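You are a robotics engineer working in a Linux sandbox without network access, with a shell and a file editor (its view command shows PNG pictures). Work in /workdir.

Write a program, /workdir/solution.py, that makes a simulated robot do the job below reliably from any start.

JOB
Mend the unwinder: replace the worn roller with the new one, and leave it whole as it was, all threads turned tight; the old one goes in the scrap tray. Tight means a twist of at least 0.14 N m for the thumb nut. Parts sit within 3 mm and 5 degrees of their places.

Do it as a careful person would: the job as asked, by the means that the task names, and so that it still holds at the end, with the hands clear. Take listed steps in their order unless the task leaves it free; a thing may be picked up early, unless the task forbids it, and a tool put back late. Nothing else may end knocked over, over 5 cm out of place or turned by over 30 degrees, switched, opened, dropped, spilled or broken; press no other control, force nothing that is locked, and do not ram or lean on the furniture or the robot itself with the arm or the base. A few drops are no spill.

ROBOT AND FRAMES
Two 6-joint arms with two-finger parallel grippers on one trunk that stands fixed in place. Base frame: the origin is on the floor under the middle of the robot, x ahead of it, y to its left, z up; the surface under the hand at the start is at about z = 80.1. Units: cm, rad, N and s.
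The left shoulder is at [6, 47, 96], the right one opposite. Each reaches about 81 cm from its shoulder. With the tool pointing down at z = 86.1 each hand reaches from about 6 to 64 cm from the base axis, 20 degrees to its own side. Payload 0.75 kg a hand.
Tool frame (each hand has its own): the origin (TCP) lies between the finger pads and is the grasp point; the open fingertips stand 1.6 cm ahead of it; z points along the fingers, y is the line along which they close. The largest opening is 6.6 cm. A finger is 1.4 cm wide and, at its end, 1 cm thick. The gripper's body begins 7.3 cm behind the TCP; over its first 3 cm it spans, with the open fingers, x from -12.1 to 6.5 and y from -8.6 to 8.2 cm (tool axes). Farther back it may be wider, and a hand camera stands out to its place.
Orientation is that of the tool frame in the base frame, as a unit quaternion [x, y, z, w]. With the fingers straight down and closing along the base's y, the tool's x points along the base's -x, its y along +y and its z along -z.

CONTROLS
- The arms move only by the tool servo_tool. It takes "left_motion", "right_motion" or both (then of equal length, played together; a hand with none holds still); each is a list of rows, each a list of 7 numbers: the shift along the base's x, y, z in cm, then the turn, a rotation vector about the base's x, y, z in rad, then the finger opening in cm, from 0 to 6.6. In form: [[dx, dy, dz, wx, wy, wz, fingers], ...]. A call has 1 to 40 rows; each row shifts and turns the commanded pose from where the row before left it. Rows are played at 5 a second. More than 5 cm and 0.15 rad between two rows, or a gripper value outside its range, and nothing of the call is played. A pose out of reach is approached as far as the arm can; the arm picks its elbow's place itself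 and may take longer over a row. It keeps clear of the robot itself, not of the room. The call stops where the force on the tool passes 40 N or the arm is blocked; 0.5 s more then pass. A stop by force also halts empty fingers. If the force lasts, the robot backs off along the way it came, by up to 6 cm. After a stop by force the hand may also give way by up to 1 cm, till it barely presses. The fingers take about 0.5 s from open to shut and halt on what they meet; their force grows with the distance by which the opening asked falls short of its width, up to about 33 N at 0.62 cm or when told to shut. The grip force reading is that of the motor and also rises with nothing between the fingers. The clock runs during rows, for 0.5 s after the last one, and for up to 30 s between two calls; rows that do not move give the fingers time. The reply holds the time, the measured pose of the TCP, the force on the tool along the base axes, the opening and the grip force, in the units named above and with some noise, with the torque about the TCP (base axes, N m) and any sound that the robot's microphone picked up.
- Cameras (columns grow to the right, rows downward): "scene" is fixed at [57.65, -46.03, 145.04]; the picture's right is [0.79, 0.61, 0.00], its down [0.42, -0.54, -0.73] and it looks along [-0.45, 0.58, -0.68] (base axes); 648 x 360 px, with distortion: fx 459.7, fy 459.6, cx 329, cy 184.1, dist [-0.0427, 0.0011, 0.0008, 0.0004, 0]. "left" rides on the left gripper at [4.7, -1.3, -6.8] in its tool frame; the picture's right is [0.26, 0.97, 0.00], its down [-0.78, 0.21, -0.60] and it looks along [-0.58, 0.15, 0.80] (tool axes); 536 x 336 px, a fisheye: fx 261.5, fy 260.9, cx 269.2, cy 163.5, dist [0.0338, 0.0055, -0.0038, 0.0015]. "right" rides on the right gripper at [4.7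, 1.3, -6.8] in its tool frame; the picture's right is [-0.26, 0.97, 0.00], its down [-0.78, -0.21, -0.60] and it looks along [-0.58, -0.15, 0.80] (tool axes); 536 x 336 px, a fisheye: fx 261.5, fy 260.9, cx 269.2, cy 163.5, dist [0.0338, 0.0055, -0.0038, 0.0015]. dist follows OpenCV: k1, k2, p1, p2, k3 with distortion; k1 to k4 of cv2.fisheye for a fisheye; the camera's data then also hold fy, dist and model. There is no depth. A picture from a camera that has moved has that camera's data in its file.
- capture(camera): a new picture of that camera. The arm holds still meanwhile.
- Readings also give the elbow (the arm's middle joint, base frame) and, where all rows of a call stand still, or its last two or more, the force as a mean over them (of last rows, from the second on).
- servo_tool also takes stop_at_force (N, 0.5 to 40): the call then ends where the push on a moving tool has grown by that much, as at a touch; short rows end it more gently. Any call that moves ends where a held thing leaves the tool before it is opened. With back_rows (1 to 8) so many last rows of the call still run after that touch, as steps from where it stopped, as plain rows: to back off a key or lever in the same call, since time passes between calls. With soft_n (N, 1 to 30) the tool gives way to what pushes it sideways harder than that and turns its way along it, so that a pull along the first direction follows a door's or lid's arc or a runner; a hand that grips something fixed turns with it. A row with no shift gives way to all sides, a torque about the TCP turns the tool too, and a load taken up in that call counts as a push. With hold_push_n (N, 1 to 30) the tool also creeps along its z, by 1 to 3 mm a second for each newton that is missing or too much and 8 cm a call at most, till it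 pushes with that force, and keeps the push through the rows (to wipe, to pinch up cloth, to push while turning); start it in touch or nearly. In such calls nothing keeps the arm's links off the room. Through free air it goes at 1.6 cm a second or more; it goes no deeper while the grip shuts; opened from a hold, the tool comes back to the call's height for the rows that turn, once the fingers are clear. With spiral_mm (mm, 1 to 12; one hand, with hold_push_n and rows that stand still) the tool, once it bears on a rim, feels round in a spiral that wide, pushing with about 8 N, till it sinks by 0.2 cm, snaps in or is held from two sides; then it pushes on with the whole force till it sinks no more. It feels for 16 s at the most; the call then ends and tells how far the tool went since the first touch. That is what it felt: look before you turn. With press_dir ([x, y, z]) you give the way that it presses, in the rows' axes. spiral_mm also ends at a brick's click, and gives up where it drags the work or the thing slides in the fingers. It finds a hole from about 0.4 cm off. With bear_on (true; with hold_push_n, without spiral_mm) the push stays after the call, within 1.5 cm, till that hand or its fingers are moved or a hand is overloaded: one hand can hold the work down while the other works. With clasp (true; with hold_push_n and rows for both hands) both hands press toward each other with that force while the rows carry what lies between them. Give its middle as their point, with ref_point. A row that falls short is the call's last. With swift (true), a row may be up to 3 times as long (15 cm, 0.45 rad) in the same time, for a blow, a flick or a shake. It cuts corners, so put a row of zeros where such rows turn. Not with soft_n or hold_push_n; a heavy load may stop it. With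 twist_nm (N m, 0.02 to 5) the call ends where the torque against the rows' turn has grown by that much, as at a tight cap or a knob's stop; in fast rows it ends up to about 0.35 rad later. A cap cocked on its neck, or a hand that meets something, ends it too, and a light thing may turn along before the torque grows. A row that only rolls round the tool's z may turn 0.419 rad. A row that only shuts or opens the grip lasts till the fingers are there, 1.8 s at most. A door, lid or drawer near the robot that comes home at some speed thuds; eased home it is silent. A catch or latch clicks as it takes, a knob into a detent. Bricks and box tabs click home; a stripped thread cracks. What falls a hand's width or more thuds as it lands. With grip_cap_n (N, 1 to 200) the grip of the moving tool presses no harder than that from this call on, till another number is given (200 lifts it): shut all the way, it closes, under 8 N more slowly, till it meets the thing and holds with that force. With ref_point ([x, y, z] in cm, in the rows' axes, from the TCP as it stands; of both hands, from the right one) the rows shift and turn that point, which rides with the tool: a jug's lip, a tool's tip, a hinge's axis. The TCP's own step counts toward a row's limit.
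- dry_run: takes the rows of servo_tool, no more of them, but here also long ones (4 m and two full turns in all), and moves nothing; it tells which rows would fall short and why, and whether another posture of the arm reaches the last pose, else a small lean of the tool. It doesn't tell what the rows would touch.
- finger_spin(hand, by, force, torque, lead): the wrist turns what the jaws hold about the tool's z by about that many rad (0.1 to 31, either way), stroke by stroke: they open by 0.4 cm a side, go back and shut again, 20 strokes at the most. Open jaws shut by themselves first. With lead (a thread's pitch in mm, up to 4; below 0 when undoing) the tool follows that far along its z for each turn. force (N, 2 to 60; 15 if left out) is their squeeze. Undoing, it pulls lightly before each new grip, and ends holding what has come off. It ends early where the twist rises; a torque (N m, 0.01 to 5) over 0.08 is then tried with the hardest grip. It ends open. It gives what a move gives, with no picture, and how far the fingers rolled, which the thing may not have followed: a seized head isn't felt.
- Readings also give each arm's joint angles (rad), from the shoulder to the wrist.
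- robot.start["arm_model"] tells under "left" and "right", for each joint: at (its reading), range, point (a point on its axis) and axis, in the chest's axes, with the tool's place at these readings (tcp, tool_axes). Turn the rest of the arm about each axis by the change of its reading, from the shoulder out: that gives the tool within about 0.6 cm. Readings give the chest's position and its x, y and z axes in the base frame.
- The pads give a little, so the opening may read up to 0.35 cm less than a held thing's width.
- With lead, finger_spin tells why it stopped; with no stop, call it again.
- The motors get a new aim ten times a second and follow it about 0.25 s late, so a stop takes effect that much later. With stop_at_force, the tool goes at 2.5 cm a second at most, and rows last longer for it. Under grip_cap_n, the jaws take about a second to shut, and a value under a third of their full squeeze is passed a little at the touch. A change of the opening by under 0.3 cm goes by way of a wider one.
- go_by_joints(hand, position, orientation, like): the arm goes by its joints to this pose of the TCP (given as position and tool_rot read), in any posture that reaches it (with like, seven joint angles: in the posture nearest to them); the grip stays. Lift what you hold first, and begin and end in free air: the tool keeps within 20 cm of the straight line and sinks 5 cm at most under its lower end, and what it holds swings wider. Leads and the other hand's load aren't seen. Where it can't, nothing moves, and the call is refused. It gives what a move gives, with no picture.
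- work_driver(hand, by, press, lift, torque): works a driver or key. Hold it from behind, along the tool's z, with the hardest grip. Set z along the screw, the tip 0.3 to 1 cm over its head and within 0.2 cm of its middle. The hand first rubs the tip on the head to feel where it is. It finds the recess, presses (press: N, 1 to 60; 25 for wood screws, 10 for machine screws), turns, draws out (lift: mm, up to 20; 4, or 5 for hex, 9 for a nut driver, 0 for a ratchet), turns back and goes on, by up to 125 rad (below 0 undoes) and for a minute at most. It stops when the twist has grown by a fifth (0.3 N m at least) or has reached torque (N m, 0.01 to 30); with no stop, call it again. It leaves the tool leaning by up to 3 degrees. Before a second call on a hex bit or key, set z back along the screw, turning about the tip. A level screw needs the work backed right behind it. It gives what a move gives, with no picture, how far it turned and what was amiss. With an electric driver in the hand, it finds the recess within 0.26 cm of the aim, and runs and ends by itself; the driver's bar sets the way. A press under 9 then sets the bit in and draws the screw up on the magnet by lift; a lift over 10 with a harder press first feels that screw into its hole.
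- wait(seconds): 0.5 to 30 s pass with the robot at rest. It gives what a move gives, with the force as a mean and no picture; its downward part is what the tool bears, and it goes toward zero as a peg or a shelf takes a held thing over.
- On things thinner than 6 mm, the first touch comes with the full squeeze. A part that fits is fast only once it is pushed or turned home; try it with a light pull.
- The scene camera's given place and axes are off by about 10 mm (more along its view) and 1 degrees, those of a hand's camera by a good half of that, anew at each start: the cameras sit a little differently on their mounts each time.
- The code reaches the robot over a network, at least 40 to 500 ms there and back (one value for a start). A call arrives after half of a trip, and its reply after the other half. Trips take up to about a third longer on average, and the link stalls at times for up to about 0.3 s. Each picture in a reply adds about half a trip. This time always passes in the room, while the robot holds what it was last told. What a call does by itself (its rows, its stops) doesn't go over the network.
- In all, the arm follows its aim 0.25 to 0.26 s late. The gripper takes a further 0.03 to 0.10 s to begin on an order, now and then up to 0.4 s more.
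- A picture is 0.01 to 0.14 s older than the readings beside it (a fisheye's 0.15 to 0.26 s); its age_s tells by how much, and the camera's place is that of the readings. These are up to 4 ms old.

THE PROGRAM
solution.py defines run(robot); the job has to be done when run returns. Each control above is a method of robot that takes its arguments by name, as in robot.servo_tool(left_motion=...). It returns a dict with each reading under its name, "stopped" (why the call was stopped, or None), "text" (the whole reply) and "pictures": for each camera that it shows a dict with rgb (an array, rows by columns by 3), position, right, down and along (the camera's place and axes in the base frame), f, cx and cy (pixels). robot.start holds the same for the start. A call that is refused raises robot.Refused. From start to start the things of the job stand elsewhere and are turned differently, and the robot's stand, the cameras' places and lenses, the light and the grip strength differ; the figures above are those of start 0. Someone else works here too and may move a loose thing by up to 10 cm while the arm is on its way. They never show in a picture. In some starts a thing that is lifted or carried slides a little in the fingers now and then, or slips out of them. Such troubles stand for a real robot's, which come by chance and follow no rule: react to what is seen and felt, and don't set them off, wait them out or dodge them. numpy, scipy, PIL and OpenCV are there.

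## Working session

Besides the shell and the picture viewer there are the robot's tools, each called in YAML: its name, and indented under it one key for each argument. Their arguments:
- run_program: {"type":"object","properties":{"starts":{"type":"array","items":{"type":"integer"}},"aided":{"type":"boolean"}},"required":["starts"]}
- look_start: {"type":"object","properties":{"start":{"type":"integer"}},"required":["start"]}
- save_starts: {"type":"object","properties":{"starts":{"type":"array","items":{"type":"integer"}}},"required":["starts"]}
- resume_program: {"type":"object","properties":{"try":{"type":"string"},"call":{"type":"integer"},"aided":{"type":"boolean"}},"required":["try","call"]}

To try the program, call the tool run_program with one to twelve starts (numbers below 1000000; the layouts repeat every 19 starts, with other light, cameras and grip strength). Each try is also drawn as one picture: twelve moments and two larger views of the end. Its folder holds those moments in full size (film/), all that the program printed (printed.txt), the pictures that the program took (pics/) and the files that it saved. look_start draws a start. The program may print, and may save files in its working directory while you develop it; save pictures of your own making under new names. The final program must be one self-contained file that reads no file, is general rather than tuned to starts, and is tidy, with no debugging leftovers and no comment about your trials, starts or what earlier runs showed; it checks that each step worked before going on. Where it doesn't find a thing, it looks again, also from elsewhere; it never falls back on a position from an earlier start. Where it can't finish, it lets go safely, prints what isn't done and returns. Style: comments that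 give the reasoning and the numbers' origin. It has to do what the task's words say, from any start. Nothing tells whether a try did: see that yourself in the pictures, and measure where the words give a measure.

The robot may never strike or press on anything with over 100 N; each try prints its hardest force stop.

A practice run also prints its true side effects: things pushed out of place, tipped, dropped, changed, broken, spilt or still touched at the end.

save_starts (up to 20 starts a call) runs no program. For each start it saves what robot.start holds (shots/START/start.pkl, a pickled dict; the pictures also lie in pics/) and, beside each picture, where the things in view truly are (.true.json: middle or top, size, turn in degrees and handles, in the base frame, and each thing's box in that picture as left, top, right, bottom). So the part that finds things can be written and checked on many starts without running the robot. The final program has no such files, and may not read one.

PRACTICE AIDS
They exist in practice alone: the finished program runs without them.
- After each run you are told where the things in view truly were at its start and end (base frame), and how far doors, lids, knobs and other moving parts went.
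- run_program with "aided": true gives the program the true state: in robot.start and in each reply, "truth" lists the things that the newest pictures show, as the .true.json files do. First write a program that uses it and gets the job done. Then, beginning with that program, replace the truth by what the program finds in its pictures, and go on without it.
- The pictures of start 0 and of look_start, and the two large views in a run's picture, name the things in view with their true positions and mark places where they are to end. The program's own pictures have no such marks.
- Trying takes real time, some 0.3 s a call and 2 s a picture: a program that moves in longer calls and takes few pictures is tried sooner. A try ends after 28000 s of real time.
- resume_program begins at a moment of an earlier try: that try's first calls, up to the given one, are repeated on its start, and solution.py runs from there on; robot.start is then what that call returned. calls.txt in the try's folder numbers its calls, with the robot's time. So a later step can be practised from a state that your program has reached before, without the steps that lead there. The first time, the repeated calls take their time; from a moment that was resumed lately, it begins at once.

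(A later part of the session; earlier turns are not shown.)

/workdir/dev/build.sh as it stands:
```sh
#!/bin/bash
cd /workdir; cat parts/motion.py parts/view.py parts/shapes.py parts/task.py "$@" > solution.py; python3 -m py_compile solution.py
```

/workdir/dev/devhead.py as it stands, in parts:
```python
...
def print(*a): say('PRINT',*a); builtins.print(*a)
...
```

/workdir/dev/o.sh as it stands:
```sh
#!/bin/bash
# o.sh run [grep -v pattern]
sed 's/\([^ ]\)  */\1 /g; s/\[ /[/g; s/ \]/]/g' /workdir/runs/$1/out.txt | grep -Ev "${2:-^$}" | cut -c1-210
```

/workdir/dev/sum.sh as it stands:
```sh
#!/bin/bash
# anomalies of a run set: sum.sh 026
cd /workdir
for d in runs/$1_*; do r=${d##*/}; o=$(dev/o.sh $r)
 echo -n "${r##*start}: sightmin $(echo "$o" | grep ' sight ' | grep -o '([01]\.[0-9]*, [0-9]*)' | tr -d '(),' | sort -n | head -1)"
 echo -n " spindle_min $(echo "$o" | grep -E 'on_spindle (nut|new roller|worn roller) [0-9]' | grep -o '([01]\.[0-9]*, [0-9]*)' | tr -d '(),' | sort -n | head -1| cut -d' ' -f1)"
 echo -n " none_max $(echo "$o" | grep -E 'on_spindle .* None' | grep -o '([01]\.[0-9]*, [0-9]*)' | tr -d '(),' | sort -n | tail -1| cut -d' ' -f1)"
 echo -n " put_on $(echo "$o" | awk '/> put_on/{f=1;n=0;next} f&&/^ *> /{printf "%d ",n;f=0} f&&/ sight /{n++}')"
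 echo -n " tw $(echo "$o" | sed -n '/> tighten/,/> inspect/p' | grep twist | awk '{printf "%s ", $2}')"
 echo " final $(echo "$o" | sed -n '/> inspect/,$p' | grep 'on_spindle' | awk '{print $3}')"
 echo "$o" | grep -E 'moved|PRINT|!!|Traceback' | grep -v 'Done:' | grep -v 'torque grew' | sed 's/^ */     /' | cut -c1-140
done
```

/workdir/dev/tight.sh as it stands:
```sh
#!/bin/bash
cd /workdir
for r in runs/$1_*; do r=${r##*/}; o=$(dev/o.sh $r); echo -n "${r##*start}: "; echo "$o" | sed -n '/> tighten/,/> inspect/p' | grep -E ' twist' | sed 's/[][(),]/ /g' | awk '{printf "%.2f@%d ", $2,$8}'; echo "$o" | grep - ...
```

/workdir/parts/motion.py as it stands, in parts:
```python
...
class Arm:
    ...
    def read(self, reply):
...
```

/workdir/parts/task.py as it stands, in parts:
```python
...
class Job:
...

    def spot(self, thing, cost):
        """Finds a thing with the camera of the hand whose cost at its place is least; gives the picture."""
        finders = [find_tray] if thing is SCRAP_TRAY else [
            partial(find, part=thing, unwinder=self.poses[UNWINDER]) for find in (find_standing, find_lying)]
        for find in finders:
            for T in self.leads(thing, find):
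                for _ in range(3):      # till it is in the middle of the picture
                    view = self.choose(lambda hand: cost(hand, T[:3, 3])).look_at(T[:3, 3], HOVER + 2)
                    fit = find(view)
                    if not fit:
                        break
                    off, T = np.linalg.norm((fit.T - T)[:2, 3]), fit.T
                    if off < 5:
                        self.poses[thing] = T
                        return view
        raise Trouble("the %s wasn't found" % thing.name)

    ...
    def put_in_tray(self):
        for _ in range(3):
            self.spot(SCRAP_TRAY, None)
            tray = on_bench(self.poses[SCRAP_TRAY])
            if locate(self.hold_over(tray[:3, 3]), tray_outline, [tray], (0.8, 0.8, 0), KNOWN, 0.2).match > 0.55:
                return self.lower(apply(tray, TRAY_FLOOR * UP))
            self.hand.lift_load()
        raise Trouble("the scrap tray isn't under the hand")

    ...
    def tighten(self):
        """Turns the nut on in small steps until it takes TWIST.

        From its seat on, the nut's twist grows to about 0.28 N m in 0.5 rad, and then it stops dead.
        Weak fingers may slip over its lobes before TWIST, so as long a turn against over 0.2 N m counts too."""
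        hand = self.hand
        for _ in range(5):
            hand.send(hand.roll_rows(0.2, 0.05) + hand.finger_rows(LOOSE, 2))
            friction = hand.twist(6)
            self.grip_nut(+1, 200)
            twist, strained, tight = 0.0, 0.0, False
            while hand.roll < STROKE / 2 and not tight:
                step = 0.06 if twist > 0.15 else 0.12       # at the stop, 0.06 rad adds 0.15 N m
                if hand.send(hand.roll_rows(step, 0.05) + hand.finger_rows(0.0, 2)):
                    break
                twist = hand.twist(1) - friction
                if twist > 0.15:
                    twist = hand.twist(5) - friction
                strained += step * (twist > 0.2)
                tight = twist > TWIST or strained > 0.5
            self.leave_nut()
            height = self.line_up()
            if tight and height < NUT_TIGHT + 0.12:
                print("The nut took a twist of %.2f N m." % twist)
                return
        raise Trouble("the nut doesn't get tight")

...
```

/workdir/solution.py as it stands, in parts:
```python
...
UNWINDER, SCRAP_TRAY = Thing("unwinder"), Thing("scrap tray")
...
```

run_program:
  starts: [156,157,158,159,160,161,162,163,164,165,166,167]
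  aided: true

```text
start 156: the program ran to its end; ended at 755 s after 427 calls; force stops 0; side effects: none; picture: runs/032_start156/film.png
truly, at the start (base frame, cm): new roller middle [34.2, -0.2, 82.0], turned -178.0 degrees; thumb nut middle [39.2, 6.7, 86.8], turned -90.0 degrees; worn roller middle [39.2, 6.7, 84.0], turned -90.0 degrees; scrap tray top [43.8, -7.4, 80.4], turned -86.0 degrees; scrap tray middle [43.8, -7.4, 81.2], turned -86.0 degrees; unwinder middle [41.0, 11.5, 83.7], turned -90.0 degrees; reagent reservoir middle [62.0, -3.5, 81.5], turned -94.0 degrees; read button middle [58.2, 9.8, 81.4], slid to -0.0 (shut 0.0, open 0.4); wash bottle middle [73.5, -7.4, 90.5], turned 110.0 degrees
truly, at the end (base frame, cm): new roller middle [38.9, 6.8, 84.0], turned -170.0 degrees; thumb nut middle [38.9, 6.8, 86.8], turned -100.0 degrees; worn roller middle [43.4, -7.7, 82.4], turned -102.0 degrees; scrap tray top [44.0, -7.2, 80.4], turned -86.0 degrees; unwinder middle [40.8, 11.6, 83.7], turned -91.0 degrees; scrap tray middle [44.0, -7.2, 81.2], turned -86.0 degrees
truly, parts that move: read button slides from 0 (shut) to 4 (open) mm: -0 at the start, -0 to -0 on the way, -0 at the end; shaker power switch turns from 0 (shut) to 60 (open) degrees: 0 at the start, 0 to 0 on the way, 0 at the end; shaker speed dial turns from 0 (shut) to 300 (open) degrees: 0 at the start, 0 to 0 on the way, 0 at the end; labeller power switch turns from 0 (shut) to 60 (open) degrees: 60 at the start, 60 to 60 on the way, 60 at the end; shaker platform turns from 0 (shut) to 360 (open) degrees: 0 at the start, 0 to 0 on the way, 0 at the end
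The nut took a twist of 0.41 N m.
Done: the new roller is on, the nut is tight and the worn roller is in the tray.

start 157: the program ran to its end; ended at 974 s after 475 calls; force stops 0; side effects: none; picture: runs/032_start157/film.png
truly, at the start (base frame, cm): new roller middle [38.1, -3.2, 82.0], turned -170.0 degrees; thumb nut middle [39.2, 6.7, 86.8], turned -90.0 degrees; worn roller middle [39.2, 6.7, 84.0], turned -90.0 degrees; scrap tray top [48.0, -4.0, 80.4], turned -90.0 degrees; scrap tray middle [48.0, -4.0, 81.2], turned -90.0 degrees; unwinder middle [41.0, 11.5, 83.7], turned -90.0 degrees; reagent reservoir middle [62.0, -3.5, 81.5], turned -94.0 degrees; read button middle [58.2, 9.8, 81.4], slid to -0.0 (shut 0.0, open 0.4); wash bottle middle [73.5, -7.4, 90.5], turned 110.0 degrees
truly, at the end (base frame, cm): new roller middle [39.0, 6.6, 84.0], turned -164.0 degrees; thumb nut middle [39.0, 6.7, 86.8], turned 154.0 degrees; worn roller middle [47.8, -3.9, 82.4], turned -102.0 degrees; scrap tray top [48.2, -3.8, 80.4], turned -90.0 degrees; unwinder middle [40.8, 11.5, 83.7], turned -91.0 degrees; scrap tray middle [48.2, -3.8, 81.2], turned -90.0 degrees
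truly, parts that move: read button slides from 0 (shut) to 4 (open) mm: -0 at the start, -0 to -0 on the way, -0 at the end; shaker power switch turns from 0 (shut) to 60 (open) degrees: 0 at the start, 0 to 0 on the way, 0 at the end; shaker speed dial turns from 0 (shut) to 300 (open) degrees: 0 at the start, 0 to 0 on the way, 0 at the end; labeller power switch turns from 0 (shut) to 60 (open) degrees: 60 at the start, 60 to 60 on the way, 60 at the end; shaker platform turns from 0 (shut) to 360 (open) degrees: 0 at the start, 0 to 0 on the way, 0 at the end
the nut isn't where it was; trying again
The nut took a twist of 0.24 N m.
Done: the new roller is on, the nut is tight and the worn roller is in the tray.

start 158: the program ran to its end; ended at 808 s after 441 calls; force stops 0; side effects: none; picture: runs/032_start158/film.png
truly, at the start (base frame, cm): new roller middle [31.8, -12.7, 82.0], turned -130.0 degrees; thumb nut middle [34.2, 1.7, 86.8], turned -90.0 degrees; worn roller middle [34.2, 1.7, 84.0], turned -90.0 degrees; scrap tray top [43.0, -9.0, 80.4], turned -90.0 degrees; unwinder middle [36.0, 6.5, 83.7], turned -90.0 degrees; read button middle [53.2, 4.8, 81.4], slid to -0.0 (shut 0.0, open 0.4); scrap tray middle [43.0, -9.0, 81.2], turned -90.0 degrees; reagent reservoir middle [57.0, -8.5, 81.5], turned -94.0 degrees; shaker power switch middle [72.4, 6.8, 86.1], turned to 0.0 degrees (shut 0.0, open 60.0); wash bottle middle [68.5, -12.4, 90.5], turned 110.0 degrees; well plate lid middle [57.0, 38.8, 81.7], turned -93.0 degrees; six-well plate middle [57.0, 38.8, 81.0], turned -93.0 degrees; shaker speed dial middle [72.4, -4.6, 86.1], turned to 0.0 degrees (shut 0.0, open 300.0)
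truly, at the end (base frame, cm): new roller middle [33.3, 2.2, 84.0], turned -127.0 degrees; thumb nut middle [33.3, 2.2, 86.8], turned -79.0 degrees; worn roller middle [42.9, -9.3, 82.4], turned -106.0 degrees; scrap tray top [43.2, -8.8, 80.4], turned -90.0 degrees; unwinder middle [35.5, 6.8, 83.7], turned -94.0 degrees; scrap tray middle [43.2, -8.8, 81.2], turned -90.0 degrees; well plate lid middle [57.0, 38.8, 81.7], turned -93.0 degrees; six-well plate middle [57.0, 38.8, 81.0], turned -93.0 degrees; labeller power switch middle [57.8, 49.9, 83.9], turned to 60.0 degrees (shut 0.0, open 60.0)
truly, parts that move: read button slides from 0 (shut) to 4 (open) mm: -0 at the start, -0 to -0 on the way, -0 at the end; shaker power switch turns from 0 (shut) to 60 (open) degrees: 0 at the start, 0 to 0 on the way, 0 at the end; shaker speed dial turns from 0 (shut) to 300 (open) degrees: 0 at the start, 0 to 0 on the way, 0 at the end; labeller power switch turns from 0 (shut) to 60 (open) degrees: 60 at the start, 60 to 60 on the way, 60 at the end; shaker platform turns from 0 (shut) to 360 (open) degrees: 0 at the start, 0 to 0 on the way, 0 at the end
The nut took a twist of 0.40 N m.
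Done: the new roller is on, the nut is tight and the worn roller is in the tray.

start 159: the program ran to its end; ended at 831 s after 499 calls; force stops 0; side effects: none; picture: runs/032_start159/film.png
truly, at the start (base frame, cm): new roller middle [34.1, -16.2, 82.0], turned -134.0 degrees; thumb nut middle [34.2, -8.3, 86.8], turned -90.0 degrees; worn roller middle [34.2, -8.3, 84.0], turned -90.0 degrees; scrap tray top [43.0, -19.0, 80.4], turned -90.0 degrees; unwinder middle [36.0, -3.5, 83.7], turned -90.0 degrees; read button middle [53.2, -5.2, 81.4], slid to -0.0 (shut 0.0, open 0.4); scrap tray middle [43.0, -19.0, 81.2], turned -90.0 degrees; well plate lid middle [57.0, 28.8, 81.7], turned -93.0 degrees; six-well plate middle [57.0, 28.8, 81.0], turned -93.0 degrees; reagent reservoir middle [57.0, -18.5, 81.5], turned -94.0 degrees
truly, at the end (base frame, cm): new roller middle [33.8, -8.7, 84.0], turned -127.0 degrees; thumb nut middle [33.7, -8.6, 86.8], turned 92.0 degrees; worn roller middle [43.4, -19.0, 82.4], turned -108.0 degrees; scrap tray top [43.1, -18.9, 80.4], turned -90.0 degrees; scrap tray middle [43.1, -18.9, 81.2], turned -90.0 degrees; unwinder middle [35.7, -3.9, 83.7], turned -92.0 degrees; well plate lid middle [57.0, 28.8, 81.7], turned -93.0 degrees; labeller power switch middle [57.8, 39.9, 83.9], turned to 60.0 degrees (shut 0.0, open 60.0); six-well plate middle [57.0, 28.8, 81.0], turned -93.0 degrees; reagent reservoir middle [57.0, -18.5, 81.5], turned -94.0 degrees
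truly, parts that move: read button slides from 0 (shut) to 4 (open) mm: -0 at the start, -0 to -0 on the way, -0 at the end; labeller power switch turns from 0 (shut) to 60 (open) degrees: 60 at the start, 60 to 60 on the way, 60 at the end; shaker power switch turns from 0 (shut) to 60 (open) degrees: 0 at the start, 0 to 0 on the way, 0 at the end; shaker speed dial turns from 0 (shut) to 300 (open) degrees: 0 at the start, 0 to 0 on the way, 0 at the end; shaker platform turns from 0 (shut) to 360 (open) degrees: 0 at the start, 0 to 0 on the way, 0 at the end
the nut isn't where it was; trying again
The nut took a twist of 0.40 N m.
Done: the new roller is on, the nut is tight and the worn roller is in the tray.

start 160: the program ran to its end; ended at 831 s after 430 calls; force stops 0; side effects: none; picture: runs/032_start160/film.png
truly, at the start (base frame, cm): new roller middle [37.5, 5.3, 82.0], turned -18.0 degrees; thumb nut middle [39.2, 11.7, 86.8], turned -90.0 degrees; worn roller middle [39.2, 11.7, 84.0], turned -90.0 degrees; scrap tray top [48.0, 1.0, 80.4], turned -90.0 degrees; unwinder middle [41.0, 16.5, 83.7], turned -90.0 degrees; scrap tray middle [48.0, 1.0, 81.2], turned -90.0 degrees; read button middle [58.2, 14.8, 81.4], slid to -0.0 (shut 0.0, open 0.4); reagent reservoir middle [62.0, 1.5, 81.5], turned -94.0 degrees; wash bottle middle [73.5, -2.4, 90.5], turned 110.0 degrees; well plate lid middle [62.0, 48.8, 81.7], turned -93.0 degrees; six-well plate middle [62.0, 48.8, 81.0], turned -93.0 degrees
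truly, at the end (base frame, cm): new roller middle [39.1, 11.6, 84.0], turned -13.0 degrees; thumb nut middle [39.1, 11.6, 86.8], turned 147.0 degrees; worn roller middle [48.7, 1.0, 82.4], turned -90.0 degrees; scrap tray top [48.2, 0.8, 80.4], turned -90.0 degrees; unwinder middle [40.9, 16.4, 83.7], turned -90.0 degrees; read button middle [58.2, 14.8, 81.4], slid to -0.0 (shut 0.0, open 0.4)
truly, parts that move: read button slides from 0 (shut) to 4 (open) mm: -0 at the start, -0 to -0 on the way, -0 at the end; shaker power switch turns from 0 (shut) to 60 (open) degrees: 0 at the start, 0 to 0 on the way, 0 at the end; shaker speed dial turns from 0 (shut) to 300 (open) degrees: 0 at the start, 0 to 0 on the way, 0 at the end; labeller power switch turns from 0 (shut) to 60 (open) degrees: 60 at the start, 60 to 60 on the way, 60 at the end; shaker platform turns from 0 (shut) to 360 (open) degrees: 0 at the start, 0 to 0 on the way, 0 at the end; shaker eccentric turns from 0 (shut) to 360 (open) degrees: -0 at the start, -0 to -0 on the way, -0 at the end
The nut took a twist of 0.44 N m.
Done: the new roller is on, the nut is tight and the worn roller is in the tray.

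start 161: the program ran to its end; ended at 812 s after 516 calls; force stops 0; side effects: none; picture: runs/032_start161/film.png
truly, at the start (base frame, cm): new roller middle [25.1, -11.2, 82.0], turned -16.0 degrees; thumb nut middle [29.2, 1.7, 86.8], turned -90.0 degrees; worn roller middle [29.2, 1.7, 84.0], turned -90.0 degrees; scrap tray top [38.0, -9.0, 80.4], turned -90.0 degrees; unwinder middle [31.0, 6.5, 83.7], turned -90.0 degrees; read button middle [48.2, 4.8, 81.4], slid to -0.0 (shut 0.0, open 0.4); scrap tray middle [38.0, -9.0, 81.2], turned -90.0 degrees; reagent reservoir middle [52.0, -8.5, 81.5], turned -94.0 degrees; well plate lid middle [52.0, 38.8, 81.7], turned -93.0 degrees; six-well plate middle [52.0, 38.8, 81.0], turned -93.0 degrees; shaker power switch middle [67.4, 6.8, 86.1], turned to 0.0 degrees (shut 0.0, open 60.0); lab beaker middle [69.5, 16.5, 84.7], turned -90.0 degrees; wash bottle middle [63.5, -12.4, 90.5], turned 110.0 degrees; shaker speed dial middle [67.4, -4.6, 86.1], turned to 0.0 degrees (shut 0.0, open 300.0); twelve-well plate middle [66.8, 29.0, 81.0], turned -89.0 degrees
truly, at the end (base frame, cm): new roller middle [28.7, 2.0, 84.0], turned -14.0 degrees; thumb nut middle [28.7, 1.9, 86.8], turned 88.0 degrees; worn roller middle [38.4, -8.9, 82.4], turned -106.0 degrees; scrap tray top [38.2, -8.8, 80.4], turned -90.0 degrees; unwinder middle [30.7, 6.7, 83.7], turned -92.0 degrees; scrap tray middle [38.2, -8.8, 81.2], turned -90.0 degrees; read button middle [48.2, 4.8, 81.4], slid to -0.0 (shut 0.0, open 0.4); reagent reservoir middle [52.0, -8.5, 81.5], turned -94.0 degrees
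truly, parts that move: read button slides from 0 (shut) to 4 (open) mm: -0 at the start, -0 to -0 on the way, -0 at the end; shaker power switch turns from 0 (shut) to 60 (open) degrees: 0 at the start, 0 to 0 on the way, 0 at the end; shaker speed dial turns from 0 (shut) to 300 (open) degrees: 0 at the start, 0 to 0 on the way, 0 at the end; labeller power switch turns from 0 (shut) to 60 (open) degrees: 60 at the start, 60 to 60 on the way, 60 at the end; shaker platform turns from 0 (shut) to 360 (open) degrees: 0 at the start, 0 to 0 on the way, 0 at the end
The nut took a twist of 0.22 N m.
Done: the new roller is on, the nut is tight and the worn roller is in the tray.

start 162: the program ran to its end; ended at 809 s after 494 calls; force stops 0; side effects: none; picture: runs/032_start162/film.png
truly, at the start (base frame, cm): new roller middle [31.0, -8.9, 82.0], turned -125.0 degrees; thumb nut middle [34.2, 1.7, 86.8], turned -90.0 degrees; worn roller middle [34.2, 1.7, 84.0], turned -90.0 degrees; scrap tray top [40.9, -8.1, 80.4], turned -19.0 degrees; unwinder middle [36.0, 6.5, 83.7], turned -90.0 degrees; read button middle [53.2, 4.8, 81.4], slid to -0.0 (shut 0.0, open 0.4); scrap tray middle [40.9, -8.1, 81.2], turned -19.0 degrees; reagent reservoir middle [57.0, -8.5, 81.5], turned -94.0 degrees; well plate lid middle [57.0, 38.8, 81.7], turned -93.0 degrees; shaker power switch middle [72.4, 6.8, 86.1], turned to 0.0 degrees (shut 0.0, open 60.0); six-well plate middle [57.0, 38.8, 81.0], turned -93.0 degrees; wash bottle middle [68.5, -12.4, 90.5], turned 110.0 degrees; shaker speed dial middle [72.4, -4.6, 86.1], turned to 0.0 degrees (shut 0.0, open 300.0); lab beaker middle [74.5, 16.5, 84.7], turned -90.0 degrees
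truly, at the end (base frame, cm): new roller middle [33.9, 1.6, 84.0], turned -124.0 degrees; thumb nut middle [33.9, 1.7, 86.8], turned 142.0 degrees; worn roller middle [40.7, -7.9, 82.4], turned -101.0 degrees; scrap tray top [41.0, -7.9, 80.4], turned -19.0 degrees; unwinder middle [35.8, 6.4, 83.7], turned -91.0 degrees; scrap tray middle [41.0, -7.9, 81.2], turned -19.0 degrees; well plate lid middle [57.0, 38.8, 81.7], turned -93.0 degrees; six-well plate middle [57.0, 38.8, 81.0], turned -93.0 degrees; labeller power switch middle [57.8, 49.9, 83.9], turned to 60.0 degrees (shut 0.0, open 60.0)
truly, parts that move: read button slides from 0 (shut) to 4 (open) mm: -0 at the start, -0 to -0 on the way, -0 at the end; shaker power switch turns from 0 (shut) to 60 (open) degrees: 0 at the start, 0 to 0 on the way, 0 at the end; shaker speed dial turns from 0 (shut) to 300 (open) degrees: 0 at the start, 0 to 0 on the way, 0 at the end; labeller power switch turns from 0 (shut) to 60 (open) degrees: 60 at the start, 60 to 60 on the way, 60 at the end; shaker platform turns from 0 (shut) to 360 (open) degrees: 0 at the start, 0 to 0 on the way, 0 at the end
The nut took a twist of 0.49 N m.
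Done: the new roller is on, the nut is tight and the worn roller is in the tray.

start 163: the program ran to its end; ended at 899 s after 528 calls; force stops 0; side effects: none; picture: runs/032_start163/film.png
truly, at the start (base frame, cm): new roller middle [23.1, -6.3, 82.0], turned 100.0 degrees; thumb nut middle [29.2, 1.7, 86.8], turned -90.0 degrees; worn roller middle [29.2, 1.7, 84.0], turned -90.0 degrees; scrap tray top [33.7, -9.5, 80.4], turned 71.0 degrees; unwinder middle [31.0, 6.5, 83.7], turned -90.0 degrees; scrap tray middle [33.7, -9.5, 81.2], turned 71.0 degrees; read button middle [48.2, 4.8, 81.4], slid to -0.0 (shut 0.0, open 0.4); reagent reservoir middle [52.0, -8.5, 81.5], turned -94.0 degrees; wash bottle middle [63.5, -12.4, 90.5], turned 110.0 degrees; well plate lid middle [52.0, 38.8, 81.7], turned -93.0 degrees; six-well plate middle [52.0, 38.8, 81.0], turned -93.0 degrees; shaker power switch middle [67.4, 6.8, 86.1], turned to 0.0 degrees (shut 0.0, open 60.0); lab beaker middle [69.5, 16.5, 84.7], turned -90.0 degrees; shaker speed dial middle [67.4, -4.6, 86.1], turned to 0.0 degrees (shut 0.0, open 300.0); twelve-well plate middle [66.8, 29.0, 81.0], turned -89.0 degrees
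truly, at the end (base frame, cm): new roller middle [28.9, 1.7, 84.0], turned 96.0 degrees; thumb nut middle [28.9, 1.7, 86.8], turned 137.0 degrees; worn roller middle [34.0, -9.5, 82.4], turned -101.0 degrees; scrap tray top [33.7, -9.4, 80.4], turned 71.0 degrees; unwinder middle [30.8, 6.5, 83.7], turned -91.0 degrees; scrap tray middle [33.7, -9.4, 81.2], turned 71.0 degrees; well plate lid middle [52.0, 38.8, 81.7], turned -93.0 degrees; six-well plate middle [52.0, 38.8, 81.0], turned -93.0 degrees; read button middle [48.2, 4.8, 81.4], slid to -0.0 (shut 0.0, open 0.4); reagent reservoir middle [52.0, -8.5, 81.5], turned -94.0 degrees
truly, parts that move: read button slides from 0 (shut) to 4 (open) mm: -0 at the start, -0 to -0 on the way, -0 at the end; shaker power switch turns from 0 (shut) to 60 (open) degrees: 0 at the start, 0 to 0 on the way, 0 at the end; shaker speed dial turns from 0 (shut) to 300 (open) degrees: 0 at the start, 0 to 0 on the way, 0 at the end; labeller power switch turns from 0 (shut) to 60 (open) degrees: 60 at the start, 60 to 60 on the way, 60 at the end; shaker platform turns from 0 (shut) to 360 (open) degrees: 0 at the start, 0 to 0 on the way, 0 at the end
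The nut took a twist of 0.37 N m.
Done: the new roller is on, the nut is tight and the worn roller is in the tray.

start 164: the program ran to its end; ended at 736 s after 452 calls; force stops 0; side effects: none; picture: runs/032_start164/film.png
truly, at the start (base frame, cm): new roller middle [57.8, 11.2, 82.0], turned -165.0 degrees; thumb nut middle [44.2, 6.7, 86.8], turned -90.0 degrees; worn roller middle [44.2, 6.7, 84.0], turned -90.0 degrees; scrap tray top [44.9, -6.1, 80.4], turned -47.0 degrees; unwinder middle [46.0, 11.5, 83.7], turned -90.0 degrees; scrap tray middle [44.9, -6.1, 81.2], turned -47.0 degrees; read button middle [63.2, 9.8, 81.4], slid to -0.0 (shut 0.0, open 0.4)
truly, at the end (base frame, cm): new roller middle [44.1, 6.7, 84.0], turned -178.0 degrees; thumb nut middle [44.0, 6.7, 86.8], turned 117.0 degrees; worn roller middle [44.7, -6.1, 82.4], turned -97.0 degrees; scrap tray top [45.2, -6.5, 80.4], turned -47.0 degrees; unwinder middle [45.9, 11.5, 83.7], turned -90.0 degrees; scrap tray middle [45.2, -6.5, 81.2], turned -47.0 degrees
truly, parts that move: read button slides from 0 (shut) to 4 (open) mm: -0 at the start, -0 to -0 on the way, -0 at the end; shaker power switch turns from 0 (shut) to 60 (open) degrees: 0 at the start, 0 to 0 on the way, 0 at the end; shaker speed dial turns from 0 (shut) to 300 (open) degrees: 0 at the start, 0 to 0 on the way, 0 at the end; labeller power switch turns from 0 (shut) to 60 (open) degrees: 60 at the start, 60 to 60 on the way, 60 at the end; shaker platform turns from 0 (shut) to 360 (open) degrees: 0 at the start, 0 to 0 on the way, 0 at the end; shaker eccentric turns from 0 (shut) to 360 (open) degrees: -0 at the start, -0 to -0 on the way, -0 at the end
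The nut took a twist of 0.57 N m.
Done: the new roller is on, the nut is tight and the worn roller is in the tray.

start 165: the program ran to its end; ended at 741 s after 465 calls; force stops 0; side effects: none; picture: runs/032_start165/film.png
truly, at the start (base frame, cm): new roller middle [24.8, -10.1, 82.0], turned -14.0 degrees; thumb nut middle [29.2, 1.7, 86.8], turned -90.0 degrees; worn roller middle [29.2, 1.7, 84.0], turned -90.0 degrees; scrap tray top [38.0, -9.0, 80.4], turned -90.0 degrees; unwinder middle [31.0, 6.5, 83.7], turned -90.0 degrees; read button middle [48.2, 4.8, 81.4], slid to -0.0 (shut 0.0, open 0.4); scrap tray middle [38.0, -9.0, 81.2], turned -90.0 degrees; reagent reservoir middle [52.0, -8.5, 81.5], turned -94.0 degrees; shaker power switch middle [67.4, 6.8, 86.1], turned to 0.0 degrees (shut 0.0, open 60.0); wash bottle middle [63.5, -12.4, 90.5], turned 110.0 degrees; well plate lid middle [52.0, 38.8, 81.7], turned -93.0 degrees; six-well plate middle [52.0, 38.8, 81.0], turned -93.0 degrees; lab beaker middle [69.5, 16.5, 84.7], turned -90.0 degrees; shaker speed dial middle [67.4, -4.6, 86.1], turned to 0.0 degrees (shut 0.0, open 300.0); barcode label middle [66.9, 22.6, 80.6], turned 1.0 degrees; twelve-well plate middle [66.8, 29.0, 81.0], turned -89.0 degrees
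truly, at the end (base frame, cm): new roller middle [28.8, 1.9, 84.0], turned -12.0 degrees; thumb nut middle [28.8, 1.9, 86.8], turned 147.0 degrees; worn roller middle [38.4, -8.9, 82.4], turned -111.0 degrees; scrap tray top [38.1, -8.9, 80.4], turned -90.0 degrees; unwinder middle [30.8, 6.6, 83.7], turned -92.0 degrees; scrap tray middle [38.1, -8.9, 81.2], turned -90.0 degrees; well plate lid middle [52.0, 38.8, 81.7], turned -93.0 degrees; six-well plate middle [52.0, 38.8, 81.0], turned -93.0 degrees; labeller power switch middle [52.8, 49.9, 83.9], turned to 60.0 degrees (shut 0.0, open 60.0); read button middle [48.2, 4.8, 81.4], slid to -0.0 (shut 0.0, open 0.4); reagent reservoir middle [52.0, -8.5, 81.5], turned -94.0 degrees
truly, parts that move: read button slides from 0 (shut) to 4 (open) mm: -0 at the start, -0 to -0 on the way, -0 at the end; shaker power switch turns from 0 (shut) to 60 (open) degrees: 0 at the start, 0 to 0 on the way, 0 at the end; shaker speed dial turns from 0 (shut) to 300 (open) degrees: 0 at the start, 0 to 0 on the way, 0 at the end; labeller power switch turns from 0 (shut) to 60 (open) degrees: 60 at the start, 60 to 60 on the way, 60 at the end; shaker platform turns from 0 (shut) to 360 (open) degrees: 0 at the start, 0 to 0 on the way, 0 at the end
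The nut took a twist of 0.39 N m.
Done: the new roller is on, the nut is tight and the worn roller is in the tray.

start 166: the program ran to its end; ended at 763 s after 454 calls; force stops 0; side effects: none; picture: runs/032_start166/film.png
truly, at the start (base frame, cm): new roller middle [35.4, 0.2, 82.0], turned 19.0 degrees; thumb nut middle [39.2, 11.7, 86.8], turned -90.0 degrees; worn roller middle [39.2, 11.7, 84.0], turned -90.0 degrees; scrap tray top [48.0, 1.0, 80.4], turned -90.0 degrees; scrap tray middle [48.0, 1.0, 81.2], turned -90.0 degrees; unwinder middle [41.0, 16.5, 83.7], turned -90.0 degrees; reagent reservoir middle [62.0, 1.5, 81.5], turned -94.0 degrees; read button middle [58.2, 14.8, 81.4], slid to -0.0 (shut 0.0, open 0.4); wash bottle middle [73.5, -2.4, 90.5], turned 110.0 degrees
truly, at the end (base frame, cm): new roller middle [39.0, 11.6, 84.0], turned 29.0 degrees; thumb nut middle [39.0, 11.7, 86.8], turned 63.0 degrees; worn roller middle [47.6, 1.1, 82.4], turned -92.0 degrees; scrap tray top [48.2, 0.8, 80.4], turned -90.0 degrees; unwinder middle [40.9, 16.4, 83.7], turned -91.0 degrees; read button middle [58.2, 14.8, 81.4], slid to -0.0 (shut 0.0, open 0.4)
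truly, parts that move: read button slides from 0 (shut) to 4 (open) mm: -0 at the start, -0 to -0 on the way, -0 at the end; shaker power switch turns from 0 (shut) to 60 (open) degrees: 0 at the start, 0 to 0 on the way, 0 at the end; shaker speed dial turns from 0 (shut) to 300 (open) degrees: 0 at the start, 0 to 0 on the way, 0 at the end; labeller power switch turns from 0 (shut) to 60 (open) degrees: 60 at the start, 60 to 60 on the way, 60 at the end; shaker platform turns from 0 (shut) to 360 (open) degrees: 0 at the start, 0 to 0 on the way, 0 at the end
The nut took a twist of 0.46 N m.
Done: the new roller is on, the nut is tight and the worn roller is in the tray.

start 167: the program ran to its end; ended at 781 s after 503 calls; force stops 0; side effects: none; picture: runs/032_start167/film.png
truly, at the start (base frame, cm): new roller middle [34.6, -17.4, 82.0], turned -62.0 degrees; thumb nut middle [34.2, -3.3, 86.8], turned -90.0 degrees; worn roller middle [34.2, -3.3, 84.0], turned -90.0 degrees; scrap tray top [43.0, -14.0, 80.4], turned -90.0 degrees; unwinder middle [36.0, 1.5, 83.7], turned -90.0 degrees; scrap tray middle [43.0, -14.0, 81.2], turned -90.0 degrees; reagent reservoir middle [57.0, -13.5, 81.5], turned -94.0 degrees; wash bottle middle [68.5, -17.4, 90.5], turned 110.0 degrees; read button middle [53.2, -0.2, 81.4], slid to -0.0 (shut 0.0, open 0.4); shaker speed dial middle [72.4, -9.6, 86.1], turned to 0.0 degrees (shut 0.0, open 300.0)
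truly, at the end (base frame, cm): new roller middle [34.0, -3.5, 84.0], turned -53.0 degrees; thumb nut middle [34.0, -3.4, 86.8], turned 88.0 degrees; worn roller middle [43.8, -13.8, 82.4], turned -106.0 degrees; scrap tray top [43.1, -13.9, 80.4], turned -90.0 degrees; scrap tray middle [43.1, -13.9, 81.2], turned -90.0 degrees; unwinder middle [35.9, 1.3, 83.7], turned -91.0 degrees; reagent reservoir middle [57.0, -13.5, 81.5], turned -94.0 degrees
truly, parts that move: read button slides from 0 (shut) to 4 (open) mm: -0 at the start, -0 to -0 on the way, -0 at the end; shaker speed dial turns from 0 (shut) to 300 (open) degrees: 0 at the start, 0 to 0 on the way, 0 at the end; labeller power switch turns from 0 (shut) to 60 (open) degrees: 60 at the start, 60 to 60 on the way, 60 at the end; shaker power switch turns from 0 (shut) to 60 (open) degrees: 0 at the start, 0 to 0 on the way, 0 at the end; shaker platform turns from 0 (shut) to 360 (open) degrees: 0 at the start, 0 to 0 on the way, 0 at the end
The nut took a twist of 0.54 N m.
Done: the new roller is on, the nut is tight and the worn roller is in the tray.
```

```bash
cd /workdir; dev/tight.sh 032; grep -h -i -E "crack|sound|heard" runs/032_*/out.txt | sed 's/call [0-9]*//' | sort | uniq -c
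```

```text
156: 0.04@-56 0.16@-125 0.25@-132 0.23@-135 0.26@-139 0.26@-142 0.45@-144 0.00@0 
     undo fr -0.009: -0.24@-142 -0.19@-139 -0.29@-136 -0.19@-132 -0.16@-130 -0.12@-126 -0.12@-123 -0.09@-120 -0.06@-116 -0.05@-113 -0.04@-110 -0.03@-107 -0.05@-103 -0.04@-100 
157: -0.01@-23 0.11@-106 0.01@136 0.14@131 0.26@124 0.24@121 0.27@118 0.27@115 0.28@113 0.32@113 0.24@113 0.17@113 0.26@113 0.00@0 
     undo fr -0.03: -0.14@114 -0.21@116 -0.24@119 -0.25@122 -0.16@125 -0.20@128 -0.16@132 -0.03@135 -0.11@138 -0.10@141 0.02@144 -0.04@148 -0.02@151 -0.09@154 
158: 0.03@-91 0.20@-104 0.22@-107 0.24@-110 0.27@-114 0.26@-117 0.31@-120 0.44@-120 0.00@0 
     undo fr -0.033: -0.27@-118 -0.22@-116 -0.24@-113 -0.15@-110 -0.12@-107 -0.18@-104 -0.12@-101 -0.04@-98 -0.05@-95 -0.06@-92 -0.04@-89 -0.06@-86 -0.03@-83 -0.04@-79 
159: 0.07@55 0.28@50 0.40@49 0.34@49 0.29@49 0.22@49 0.39@49 0.47@49 0.00@0 
     undo fr -0.078: -0.20@51 -0.22@54 -0.19@57 -0.16@60 -0.11@63 -0.11@67 -0.12@70 -0.03@73 0.00@77 -0.01@80 0.03@83 0.02@86 0.01@89 -0.02@92 
160: 0.01@-34 0.02@132 0.20@118 0.22@115 0.18@112 0.25@109 0.26@106 0.36@103 0.46@103 0.00@0 
     undo fr -0.005: -0.24@106 -0.26@109 -0.27@112 -0.16@115 -0.18@118 -0.15@121 -0.09@125 -0.07@128 -0.05@131 -0.03@134 -0.04@138 -0.05@141 -0.06@144 -0.04@147 
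161: 0.05@-33 0.06@124 0.20@57 0.29@50 0.31@49 0.22@49 0.23@49 0.40@49 0.42@49 0.40@49 0.37@49 0.28@49 0.00@0 
     undo fr 0.001: -0.34@50 -0.27@53 -0.21@56 -0.23@58 -0.17@62 -0.22@64 -0.16@67 -0.09@71 -0.08@74 -0.03@77 -0.06@80 0.03@83 -0.01@86 -0.10@88 
162: 0.05@-31 0.01@126 0.14@121 0.31@115 0.33@112 0.32@108 0.38@107 0.26@107 0.20@107 0.17@107 0.36@107 0.50@107 0.00@0 
     undo fr -0.008: -0.26@107 -0.12@107 -0.26@108 -0.23@111 -0.26@113 -0.22@117 -0.25@119 -0.17@123 -0.18@126 -0.12@129 -0.12@133 -0.06@136 -0.07@139 -0.05@142 
163: 0.02@-33 0.02@124 0.26@105 0.24@101 0.25@98 0.30@96 0.30@93 0.19@93 0.24@93 0.20@93 0.31@93 0.39@93 0.00@0 
     undo fr -0.055: -0.16@95 -0.21@98 -0.25@101 -0.13@104 -0.23@107 -0.05@111 -0.15@114 -0.02@118 0.08@122 -0.07@125 -0.04@128 0.07@131 -0.05@134 -0.01@137 
164: 0.06@-64 -0.03@100 0.15@94 0.21@91 0.25@87 0.28@84 0.33@81 0.28@77 0.32@74 0.55@73 0.00@0 
     undo fr 0.009: -0.24@76 -0.24@78 -0.27@81 -0.31@84 -0.18@87 -0.19@91 -0.11@94 -0.10@97 -0.13@100 -0.02@103 -0.09@107 -0.07@110 -0.08@113 -0.08@117 
165: 0.02@-30 0.03@131 0.18@125 0.19@116 0.20@113 0.26@110 0.29@108 0.42@108 0.00@0 
     undo fr -0.045: -0.19@110 -0.18@113 -0.18@115 -0.15@118 -0.14@121 -0.14@123 -0.04@126 -0.06@129 0.05@132 -0.06@135 0.01@138 -0.04@141 0.07@144 -0.04@147 
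166: 0.07@-62 0.08@104 0.23@29 0.27@22 0.31@19 0.41@18 0.32@18 0.28@18 0.27@18 0.45@18 0.55@18 0.00@0 
     undo fr -0.041: -0.25@20 -0.24@24 -0.24@27 -0.22@30 -0.17@33 -0.12@36 -0.11@40 -0.11@43 -0.06@46 -0.06@50 -0.02@53 -0.07@56 -0.02@60 0.01@63 
167: 0.01@54 0.27@49 0.24@45 0.36@44 0.33@44 0.28@45 0.25@45 0.18@45 0.35@44 0.55@44 0.00@0 
     undo fr 0.011: -0.33@46 -0.25@50 -0.31@53 -0.22@56 -0.17@59 -0.13@63 -0.17@66 -0.14@69 -0.05@72 -0.08@75 -0.02@79 -0.03@82 -0.06@85 -0.02@88 
```

```bash
cd /workdir; python3 - <<'EOF'
p='parts/task.py'; s=open(p).read()
s=s.replace('''            twist, strained, tight = 0.0, 0.0, False
''','''            twist, most, strained, tight = 0.0, 0.0, 0.0, False
''')
s=s.replace('''                strained += step * (twist > 0.2)
''','''                most, strained = max(most, twist), strained + step * (twist > 0.2)
''')
s=s.replace('''print("The nut took a twist of %.2f N m." % twist)''','''print("The nut took a twist of %.2f N m." % most)''')
open(p,'w').write(s)
EOF
cat dev/g.sh; dev/g.sh runs/026_* runs/030_* runs/032_* | cut -c1-200 | head -60; dev/sum.sh 032 | cut -c1-150
```

```text
#!/bin/bash
# grasp summary
for d in "$@"; do echo -n "${d##*start}"; grep -E 'look [0-9]+ grasp|grip |\*\* moved|PRINT|!!' $d/out.txt | grep -v Done | sed 's/  */ /g; s/\[ /[/g' | awk '/^ *grip/{printf " |%s:", substr($2,1,3); last=""; next} /moved|PRINT|!!/{printf "\n    %s\n", substr($0,1,130); next} {gsub(/[][(),]/," "); z=$6; if(last==""||(z-last>0.2)||(last-z>0.2)||$10<0.6) printf " (z%s l%s m%s)", $6,$8,$10; last=z}'; echo; done
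132 |nut: (z0.48 l-0.003 m0.84) |wor: (z-1.27 l0.418 m0.83) |new: (z-1.38 l0.42 m1.0) |new: (z-1.27 l0.278 m0.98) |nut: (z0.41 l0.006 m1.0)
133 |nut: (z0.51 l-0.018 m0.8) (z0.7 l0.01 m0.96) |wor: (z-1.46 l-0.004 m0.68) |new: (z-1.31 l-0.0 m1.0) |nut: (z0.46 l0.012 m0.86)
134 |nut: (z0.61 l0.157 m0.94) |wor: (z-1.52 l0.002 m0.75) |new: (z-1.33 l-0.002 m1.0) |nut: (z0.48 l0.232 m1.0)
135 |nut: (z0.59 l0.326 m0.8) |wor: (z-1.54 l0.06 m0.91)
     ** moved new roller [38.3, -13.7, 82.0] -> [38.7, -9.0, 82.0] tilt 0 call 192

    PRINT the new roller isn't where it was; trying again
 |new: (z-1.39 l0.08 m0.98) |nut: (z0.65 l0.337 m0.98)
136 |nut: (z0.41 l0.151 m0.88) |wor: (z-1.41 l0.001 m0.47) |new: (z-1.45 l-0.009 m1.0) |nut: (z0.48 l0.132 m1.0)
137 |nut: (z0.44 l-0.0 m0.88) |wor: (z-1.31 l0.304 m0.78)
     ** moved new roller [34.2, -0.2, 82.0] -> [36.8, -6.6, 82.0] tilt 0 call 151

    PRINT the new roller isn't where it was; trying again
 |new: (z-0.03 l0.324 m0.98) |nut: (z0.43 l0.001 m0.98)
138 |nut: (z0.46 l-0.008 m0.86) |wor: (z-1.33 l0.295 m0.84)
     ** moved new roller [38.1, -3.2, 82.0] -> [32.7, -8.7, 82.0] tilt 0 call 184

    PRINT the new roller isn't where it was; trying again
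 |new: (z-1.24 l0.28 m0.98) |nut: (z0.45 l0.002 m1.0) (z0.76 l-0.021 m0.9)
139 |nut: (z0.42 l-0.012 m0.88) |wor: (z-1.28 l0.008 m0.71) |new: (z-1.36 l-0.001 m0.96) |nut: (z0.41 l0.0 m1.0)
140 |nut: (z0.53 l0.231 m0.94) |wor: (z-1.43 l0.003 m0.51) |new: (z-1.28 l-0.0 m0.93) |nut: (z0.57 l0.255 m1.0)
141 |nut: (z0.61 l0.007 m0.84) |wor: (z-1.4 l0.257 m0.91) |new: (z-1.48 l-0.009 m0.98) |nut: (z0.4 l-0.001 m0.98)
     !! call 264 stopped: stopped in row 7 (left hand): the torque grew by the amount asked; the commanded pose is now the measured on

142 |nut: (z0.57 l0.002 m0.84) |wor: (z-1.72 l-0.009 m0.71) |new: (z-1.35 l-0.004 m0.82) |nut: (z0.35 l-0.002 m1.0)
143 |nut: (z0.41 l-0.006 m0.84) |wor: (z-1.51 l0.006 m0.43)
     ** moved new roller [31.0, -8.9, 82.0] -> [27.6, -13.5, 82.0] tilt 0 call 189

    PRINT the new roller isn't where it was; trying again
 |new: (z-1.39 l-0.005 m0.83) |nut: (z0.55 l0.006 m1.0)
144 |nut: (z0.48 l-0.004 m0.82) |wor: (z-1.36 l0.006 m0.84) |new: (z-1.35 l-0.0 m0.83)
     ** moved thumb nut [27.5, 19.6, 80.7] -> [32.4, 16.7, 80.7] tilt 0 call 221

    PRINT the nut isn't where it was; trying again
 |nut: (z0.45 l-0.022 m1.0)
145 |nut: (z0.59 l-0.019 m0.86) |wor: (z-1.23 l0.428 m0.92) (z-1.26 l0.423 m0.44) |new: (z-1.54 l0.283 m0.91) |nut: (z0.42 l-0.001 m1.0)
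146 |nut: (z0.49 l0.008 m0.82) |wor: (z-1.55 l0.01 m0.61) (z-1.23 l0.013 m0.89) |new: (z-1.48 l-0.002 m1.0) (z-1.09 l-0.003 m1.0) |nut: (z0.43 l0.003 m1.0)
147 |nut: (z0.56 l-0.0 m0.88) |wor: (z-1.56 l0.28 m0.86) |new: (z-1.51 l-0.007 m0.91) |nut: (z0.46 l0.005 m1.0)
148 |nut: (z0.7 l-0.039 m0.84) |wor: (z-1.51 l0.007 m0.72) |new: (z-1.35 l-0.004 m0.98) (z-0.94 l-0.006 m0.83) |nut: (z0.43 l-0.005 m0.92)
     !! call 332 stopped: stopped in row 5 (right hand): the torque grew by the amount asked; the commanded pose is now the measured o

149 |nut: (z0.68 l0.292 m0.9)
    PRINT the nut still holds on the thread; trying again
 |nut: (z0.7 l0.286 m0.9) |wor: (z-1.24 l0.074 m0.68) |new: (z-1.33 l0.087 m1.0) |nut: (z0.58 l0.326 m0.98) (z0.82 l0.327 m1.0)
     !! call 415 stopped: stopped in row 4 (right hand): the torque grew by the amount asked; the commanded pose is now the measured o

150 |nut: (z0.63 l-0.0 m0.84) |wor: (z-1.57 l0.071 m0.82) |new: (z-1.45 l0.088 m0.98) |nut: (z0.31 l-0.002 m1.0)
     !! call 296 stopped: stopped in row 10 (left hand): the torque grew by the amount asked; the commanded pose is now the measured o

151 |nut: (z0.56 l-0.007 m0.9) |wor: (z-1.36 l0.426 m0.85) |new: (z-1.3 l0.428 m1.0) |new: (z-1.4 l0.24 m0.98) |nut: (z0.4 l-0.002 m1.0)
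152 |nut: (z0.81 l-0.138 m0.74) |wor: (z-1.46 l0.01 m0.45) |new: (z-1.29 l-0.015 m0.98) |nut: (z0.44 l0.002 m0.9)
     !! call 263 stopped: stopped in row 7 (right hand): the torque grew by the amount asked; the commanded pose is now the measured o

153 |nut: (z0.45 l0.15 m0.92) |wor: (z-1.43 l0.007 m0.41) |new: (z-1.5 l-0.004 m0.98) (z-1.05 l-0.006 m1.0) |nut: (z0.51 l0.232 m0.98)
     !! call 320 stopped: stopped in row 5 (right hand): the torque grew by the amount asked; the commanded pose is now the measured o

154 |nut: (z0.59 l0.309 m0.92) |wor: (z-1.33 l0.066 m0.84) |new: (z-1.35 l0.074 m1.0) |nut: (z0.58 l0.324 m1.0)
     !! call 306 stopped: stopped in row 7 (right hand): the torque grew by the amount asked; the commanded pose is now the measured o

155 |nut: (z0.38 l0.153 m0.9) |wor: (z-1.53 l-0.002 m0.39) |new: (z-1.49 l-0.009 m0.94) |nut: (z0.47 l0.136 m1.0)
156: sightmin 0.87 114 spindle_min 0.76 none_max 0.15 put_on 3 3  tw 0.038 0.159 0.247 0.232 0.259 0.261 0.449 The  final 7.46
7.46
7.44
7.46
     PRINT The nut took a twist of 0.41 N m.
157: sightmin 0.14 90 spindle_min 0.79 none_max 0.18 put_on 3 3  tw -0.007 0.112 0.014 0.141 0.261 0.237 0.269 0.265 0.279 0.316 0.238 0.17 0.256 The 
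7.46
7.45
7.45
     ** moved thumb nut [39.2, 24.5, 80.7] -> [40.2, 29.6, 80.7] tilt 0 call 203
     PRINT the nut isn't where it was; trying again
     PRINT The nut took a twist of 0.24 N m.
158: sightmin 0.88 99 spindle_min 0.76 none_max 0.2 put_on 3 3  tw 0.033 0.198 0.221 0.24 0.272 0.262 0.306 0.437 The  final 7.46
7.47
7.48
7.48
     PRINT The nut took a twist of 0.40 N m.
159: sightmin 0.81 91 spindle_min 0.67 none_max 0.14 put_on 4 4  tw 0.075 0.277 0.399 0.335 0.288 0.217 0.388 0.475 The  final 7.52
7.54
7.56
7.53
     ** moved thumb nut [35.3, 8.9, 80.7] -> [29.4, 12.9, 80.7] tilt 0 call 232
     PRINT the nut isn't where it was; trying again
     PRINT The nut took a twist of 0.40 N m.
160: sightmin 0.92 130 spindle_min 0.82 none_max 0.2 put_on 3 3  tw 0.015 0.017 0.199 0.219 0.178 0.253 0.262 0.364 0.46 The  final 7.44
7.46
7.46
7.47
     PRINT The nut took a twist of 0.44 N m.
161: sightmin 0.89 100 spindle_min 0.74 none_max 0.15 put_on 3 3  tw 0.052 0.057 0.203 0.291 0.313 0.22 0.226 0.4 0.422 0.396 0.373 0.28 The  final 7.
7.45
7.41
7.44
     PRINT The nut took a twist of 0.22 N m.
162: sightmin 0.84 75 spindle_min 0.7 none_max 0.15 put_on 3 3  tw 0.051 0.007 0.136 0.311 0.332 0.318 0.382 0.262 0.2 0.173 0.36 0.5 The  final 7.46
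7.4
7.42
7.43
     PRINT The nut took a twist of 0.49 N m.
163: sightmin 0.8 96 spindle_min 0.58 none_max 0.15 put_on 3 3  tw 0.016 0.018 0.262 0.243 0.251 0.3 0.302 0.187 0.24 0.204 0.306 0.391 The  final 7.4
7.46
7.48
7.44
     PRINT The nut took a twist of 0.37 N m.
164: sightmin 0.91 92 spindle_min 0.76 none_max 0.17 put_on 3 3  tw 0.056 -0.025 0.147 0.206 0.251 0.283 0.329 0.285 0.323 0.545 The  final 7.43
7.47
7.47
7.47
     PRINT The nut took a twist of 0.57 N m.
165: sightmin 0.85 140 spindle_min 0.79 none_max 0.17 put_on 5 3  tw 0.02 0.031 0.178 0.186 0.202 0.256 0.291 0.417 The  final 7.37
7.37
7.4
7.41
     PRINT The nut took a twist of 0.39 N m.
166: sightmin 0.84 130 spindle_min 0.83 none_max 0.2 put_on 3 3  tw 0.065 0.082 0.228 0.271 0.309 0.41 0.315 0.281 0.273 0.45 0.546 The  final 7.44
7.44
7.43
7.44
     PRINT The nut took a twist of 0.46 N m.
167: sightmin 0.87 83 spindle_min 0.66 none_max 0.11 put_on 3 3  tw 0.007 0.266 0.236 0.356 0.329 0.277 0.251 0.18 0.353 0.548 The  final 7.49
7.47
7.48
7.47
     PRINT The nut took a twist of 0.54 N m.
```

```bash
cd /workdir; python3 - <<'EOF'
p='parts/task.py'; s=open(p).read()
s=s.replace('''    def spot(self, thing, cost):
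        """Finds a thing with the camera of the hand whose cost at its place is least; gives the picture."""''','''    def spot(self, thing, cost=None):
        """Finds a thing and gives the picture.  The hand with a load looks, or else the one whose cost is least."""''')
s=s.replace("self.spot(SCRAP_TRAY, None)","self.spot(SCRAP_TRAY)")
open(p,'w').write(s)
EOF
dev/build.sh; awk 'length>120' solution.py | wc -l; grep -n -E "truth|pickle|open\(|STATE" solution.py; sed -n '/def tighten/,/doesn.t get tight/p' solution.py; tail -14 solution.py; cp solution.py dev/final_v2.py
```

```text
0
    def tighten(self):
        """Turns the nut on in small steps until it takes TWIST.

        From its seat on, the nut's twist grows to about 0.28 N m in 0.5 rad, and then it stops dead.
        Weak fingers may slip over its lobes before TWIST, so as long a turn against over 0.2 N m counts too."""
        hand = self.hand
        for _ in range(5):
            hand.send(hand.roll_rows(0.2, 0.05) + hand.finger_rows(LOOSE, 2))
            friction = hand.twist(6)
            self.grip_nut(+1, 200)
            twist, most, strained, tight = 0.0, 0.0, 0.0, False
            while hand.roll < STROKE / 2 and not tight:
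                step = 0.06 if twist > 0.15 else 0.12       # at the stop, 0.06 rad adds 0.15 N m
                if hand.send(hand.roll_rows(step, 0.05) + hand.finger_rows(0.0, 2)):
                    break
                twist = hand.twist(1) - friction
                if twist > 0.15:
                    twist = hand.twist(5) - friction
                most, strained = max(most, twist), strained + step * (twist > 0.2)
                tight = twist > TWIST or strained > 0.5
            self.leave_nut()
            height = self.line_up()
            if tight and height < NUT_TIGHT + 0.12:
                print("The nut took a twist of %.2f N m." % most)
                return
        raise Trouble("the nut doesn't get tight")

def run(robot):
    job = Job(robot)
    steps = [(job.nut_off, "taking the thumb nut off"), (job.worn_to_tray, "putting the worn roller in the scrap tray"),
             (job.new_on, "fitting the new roller"), (job.nut_on, "doing the thumb nut up tight"),
             (job.inspect, "the last check")]
    try:
        while steps:
            job.attempt(steps[0][0])
            steps.pop(0)
        print("Done: the new roller is on, the nut is tight and the worn roller is in the tray.")
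    except Exception as trouble:        # whatever it was, the hands still have to let go safely
        print("Giving up (%s). Not done: %s." % (trouble, "; ".join(words for _, words in steps)))
    job.retire()
```

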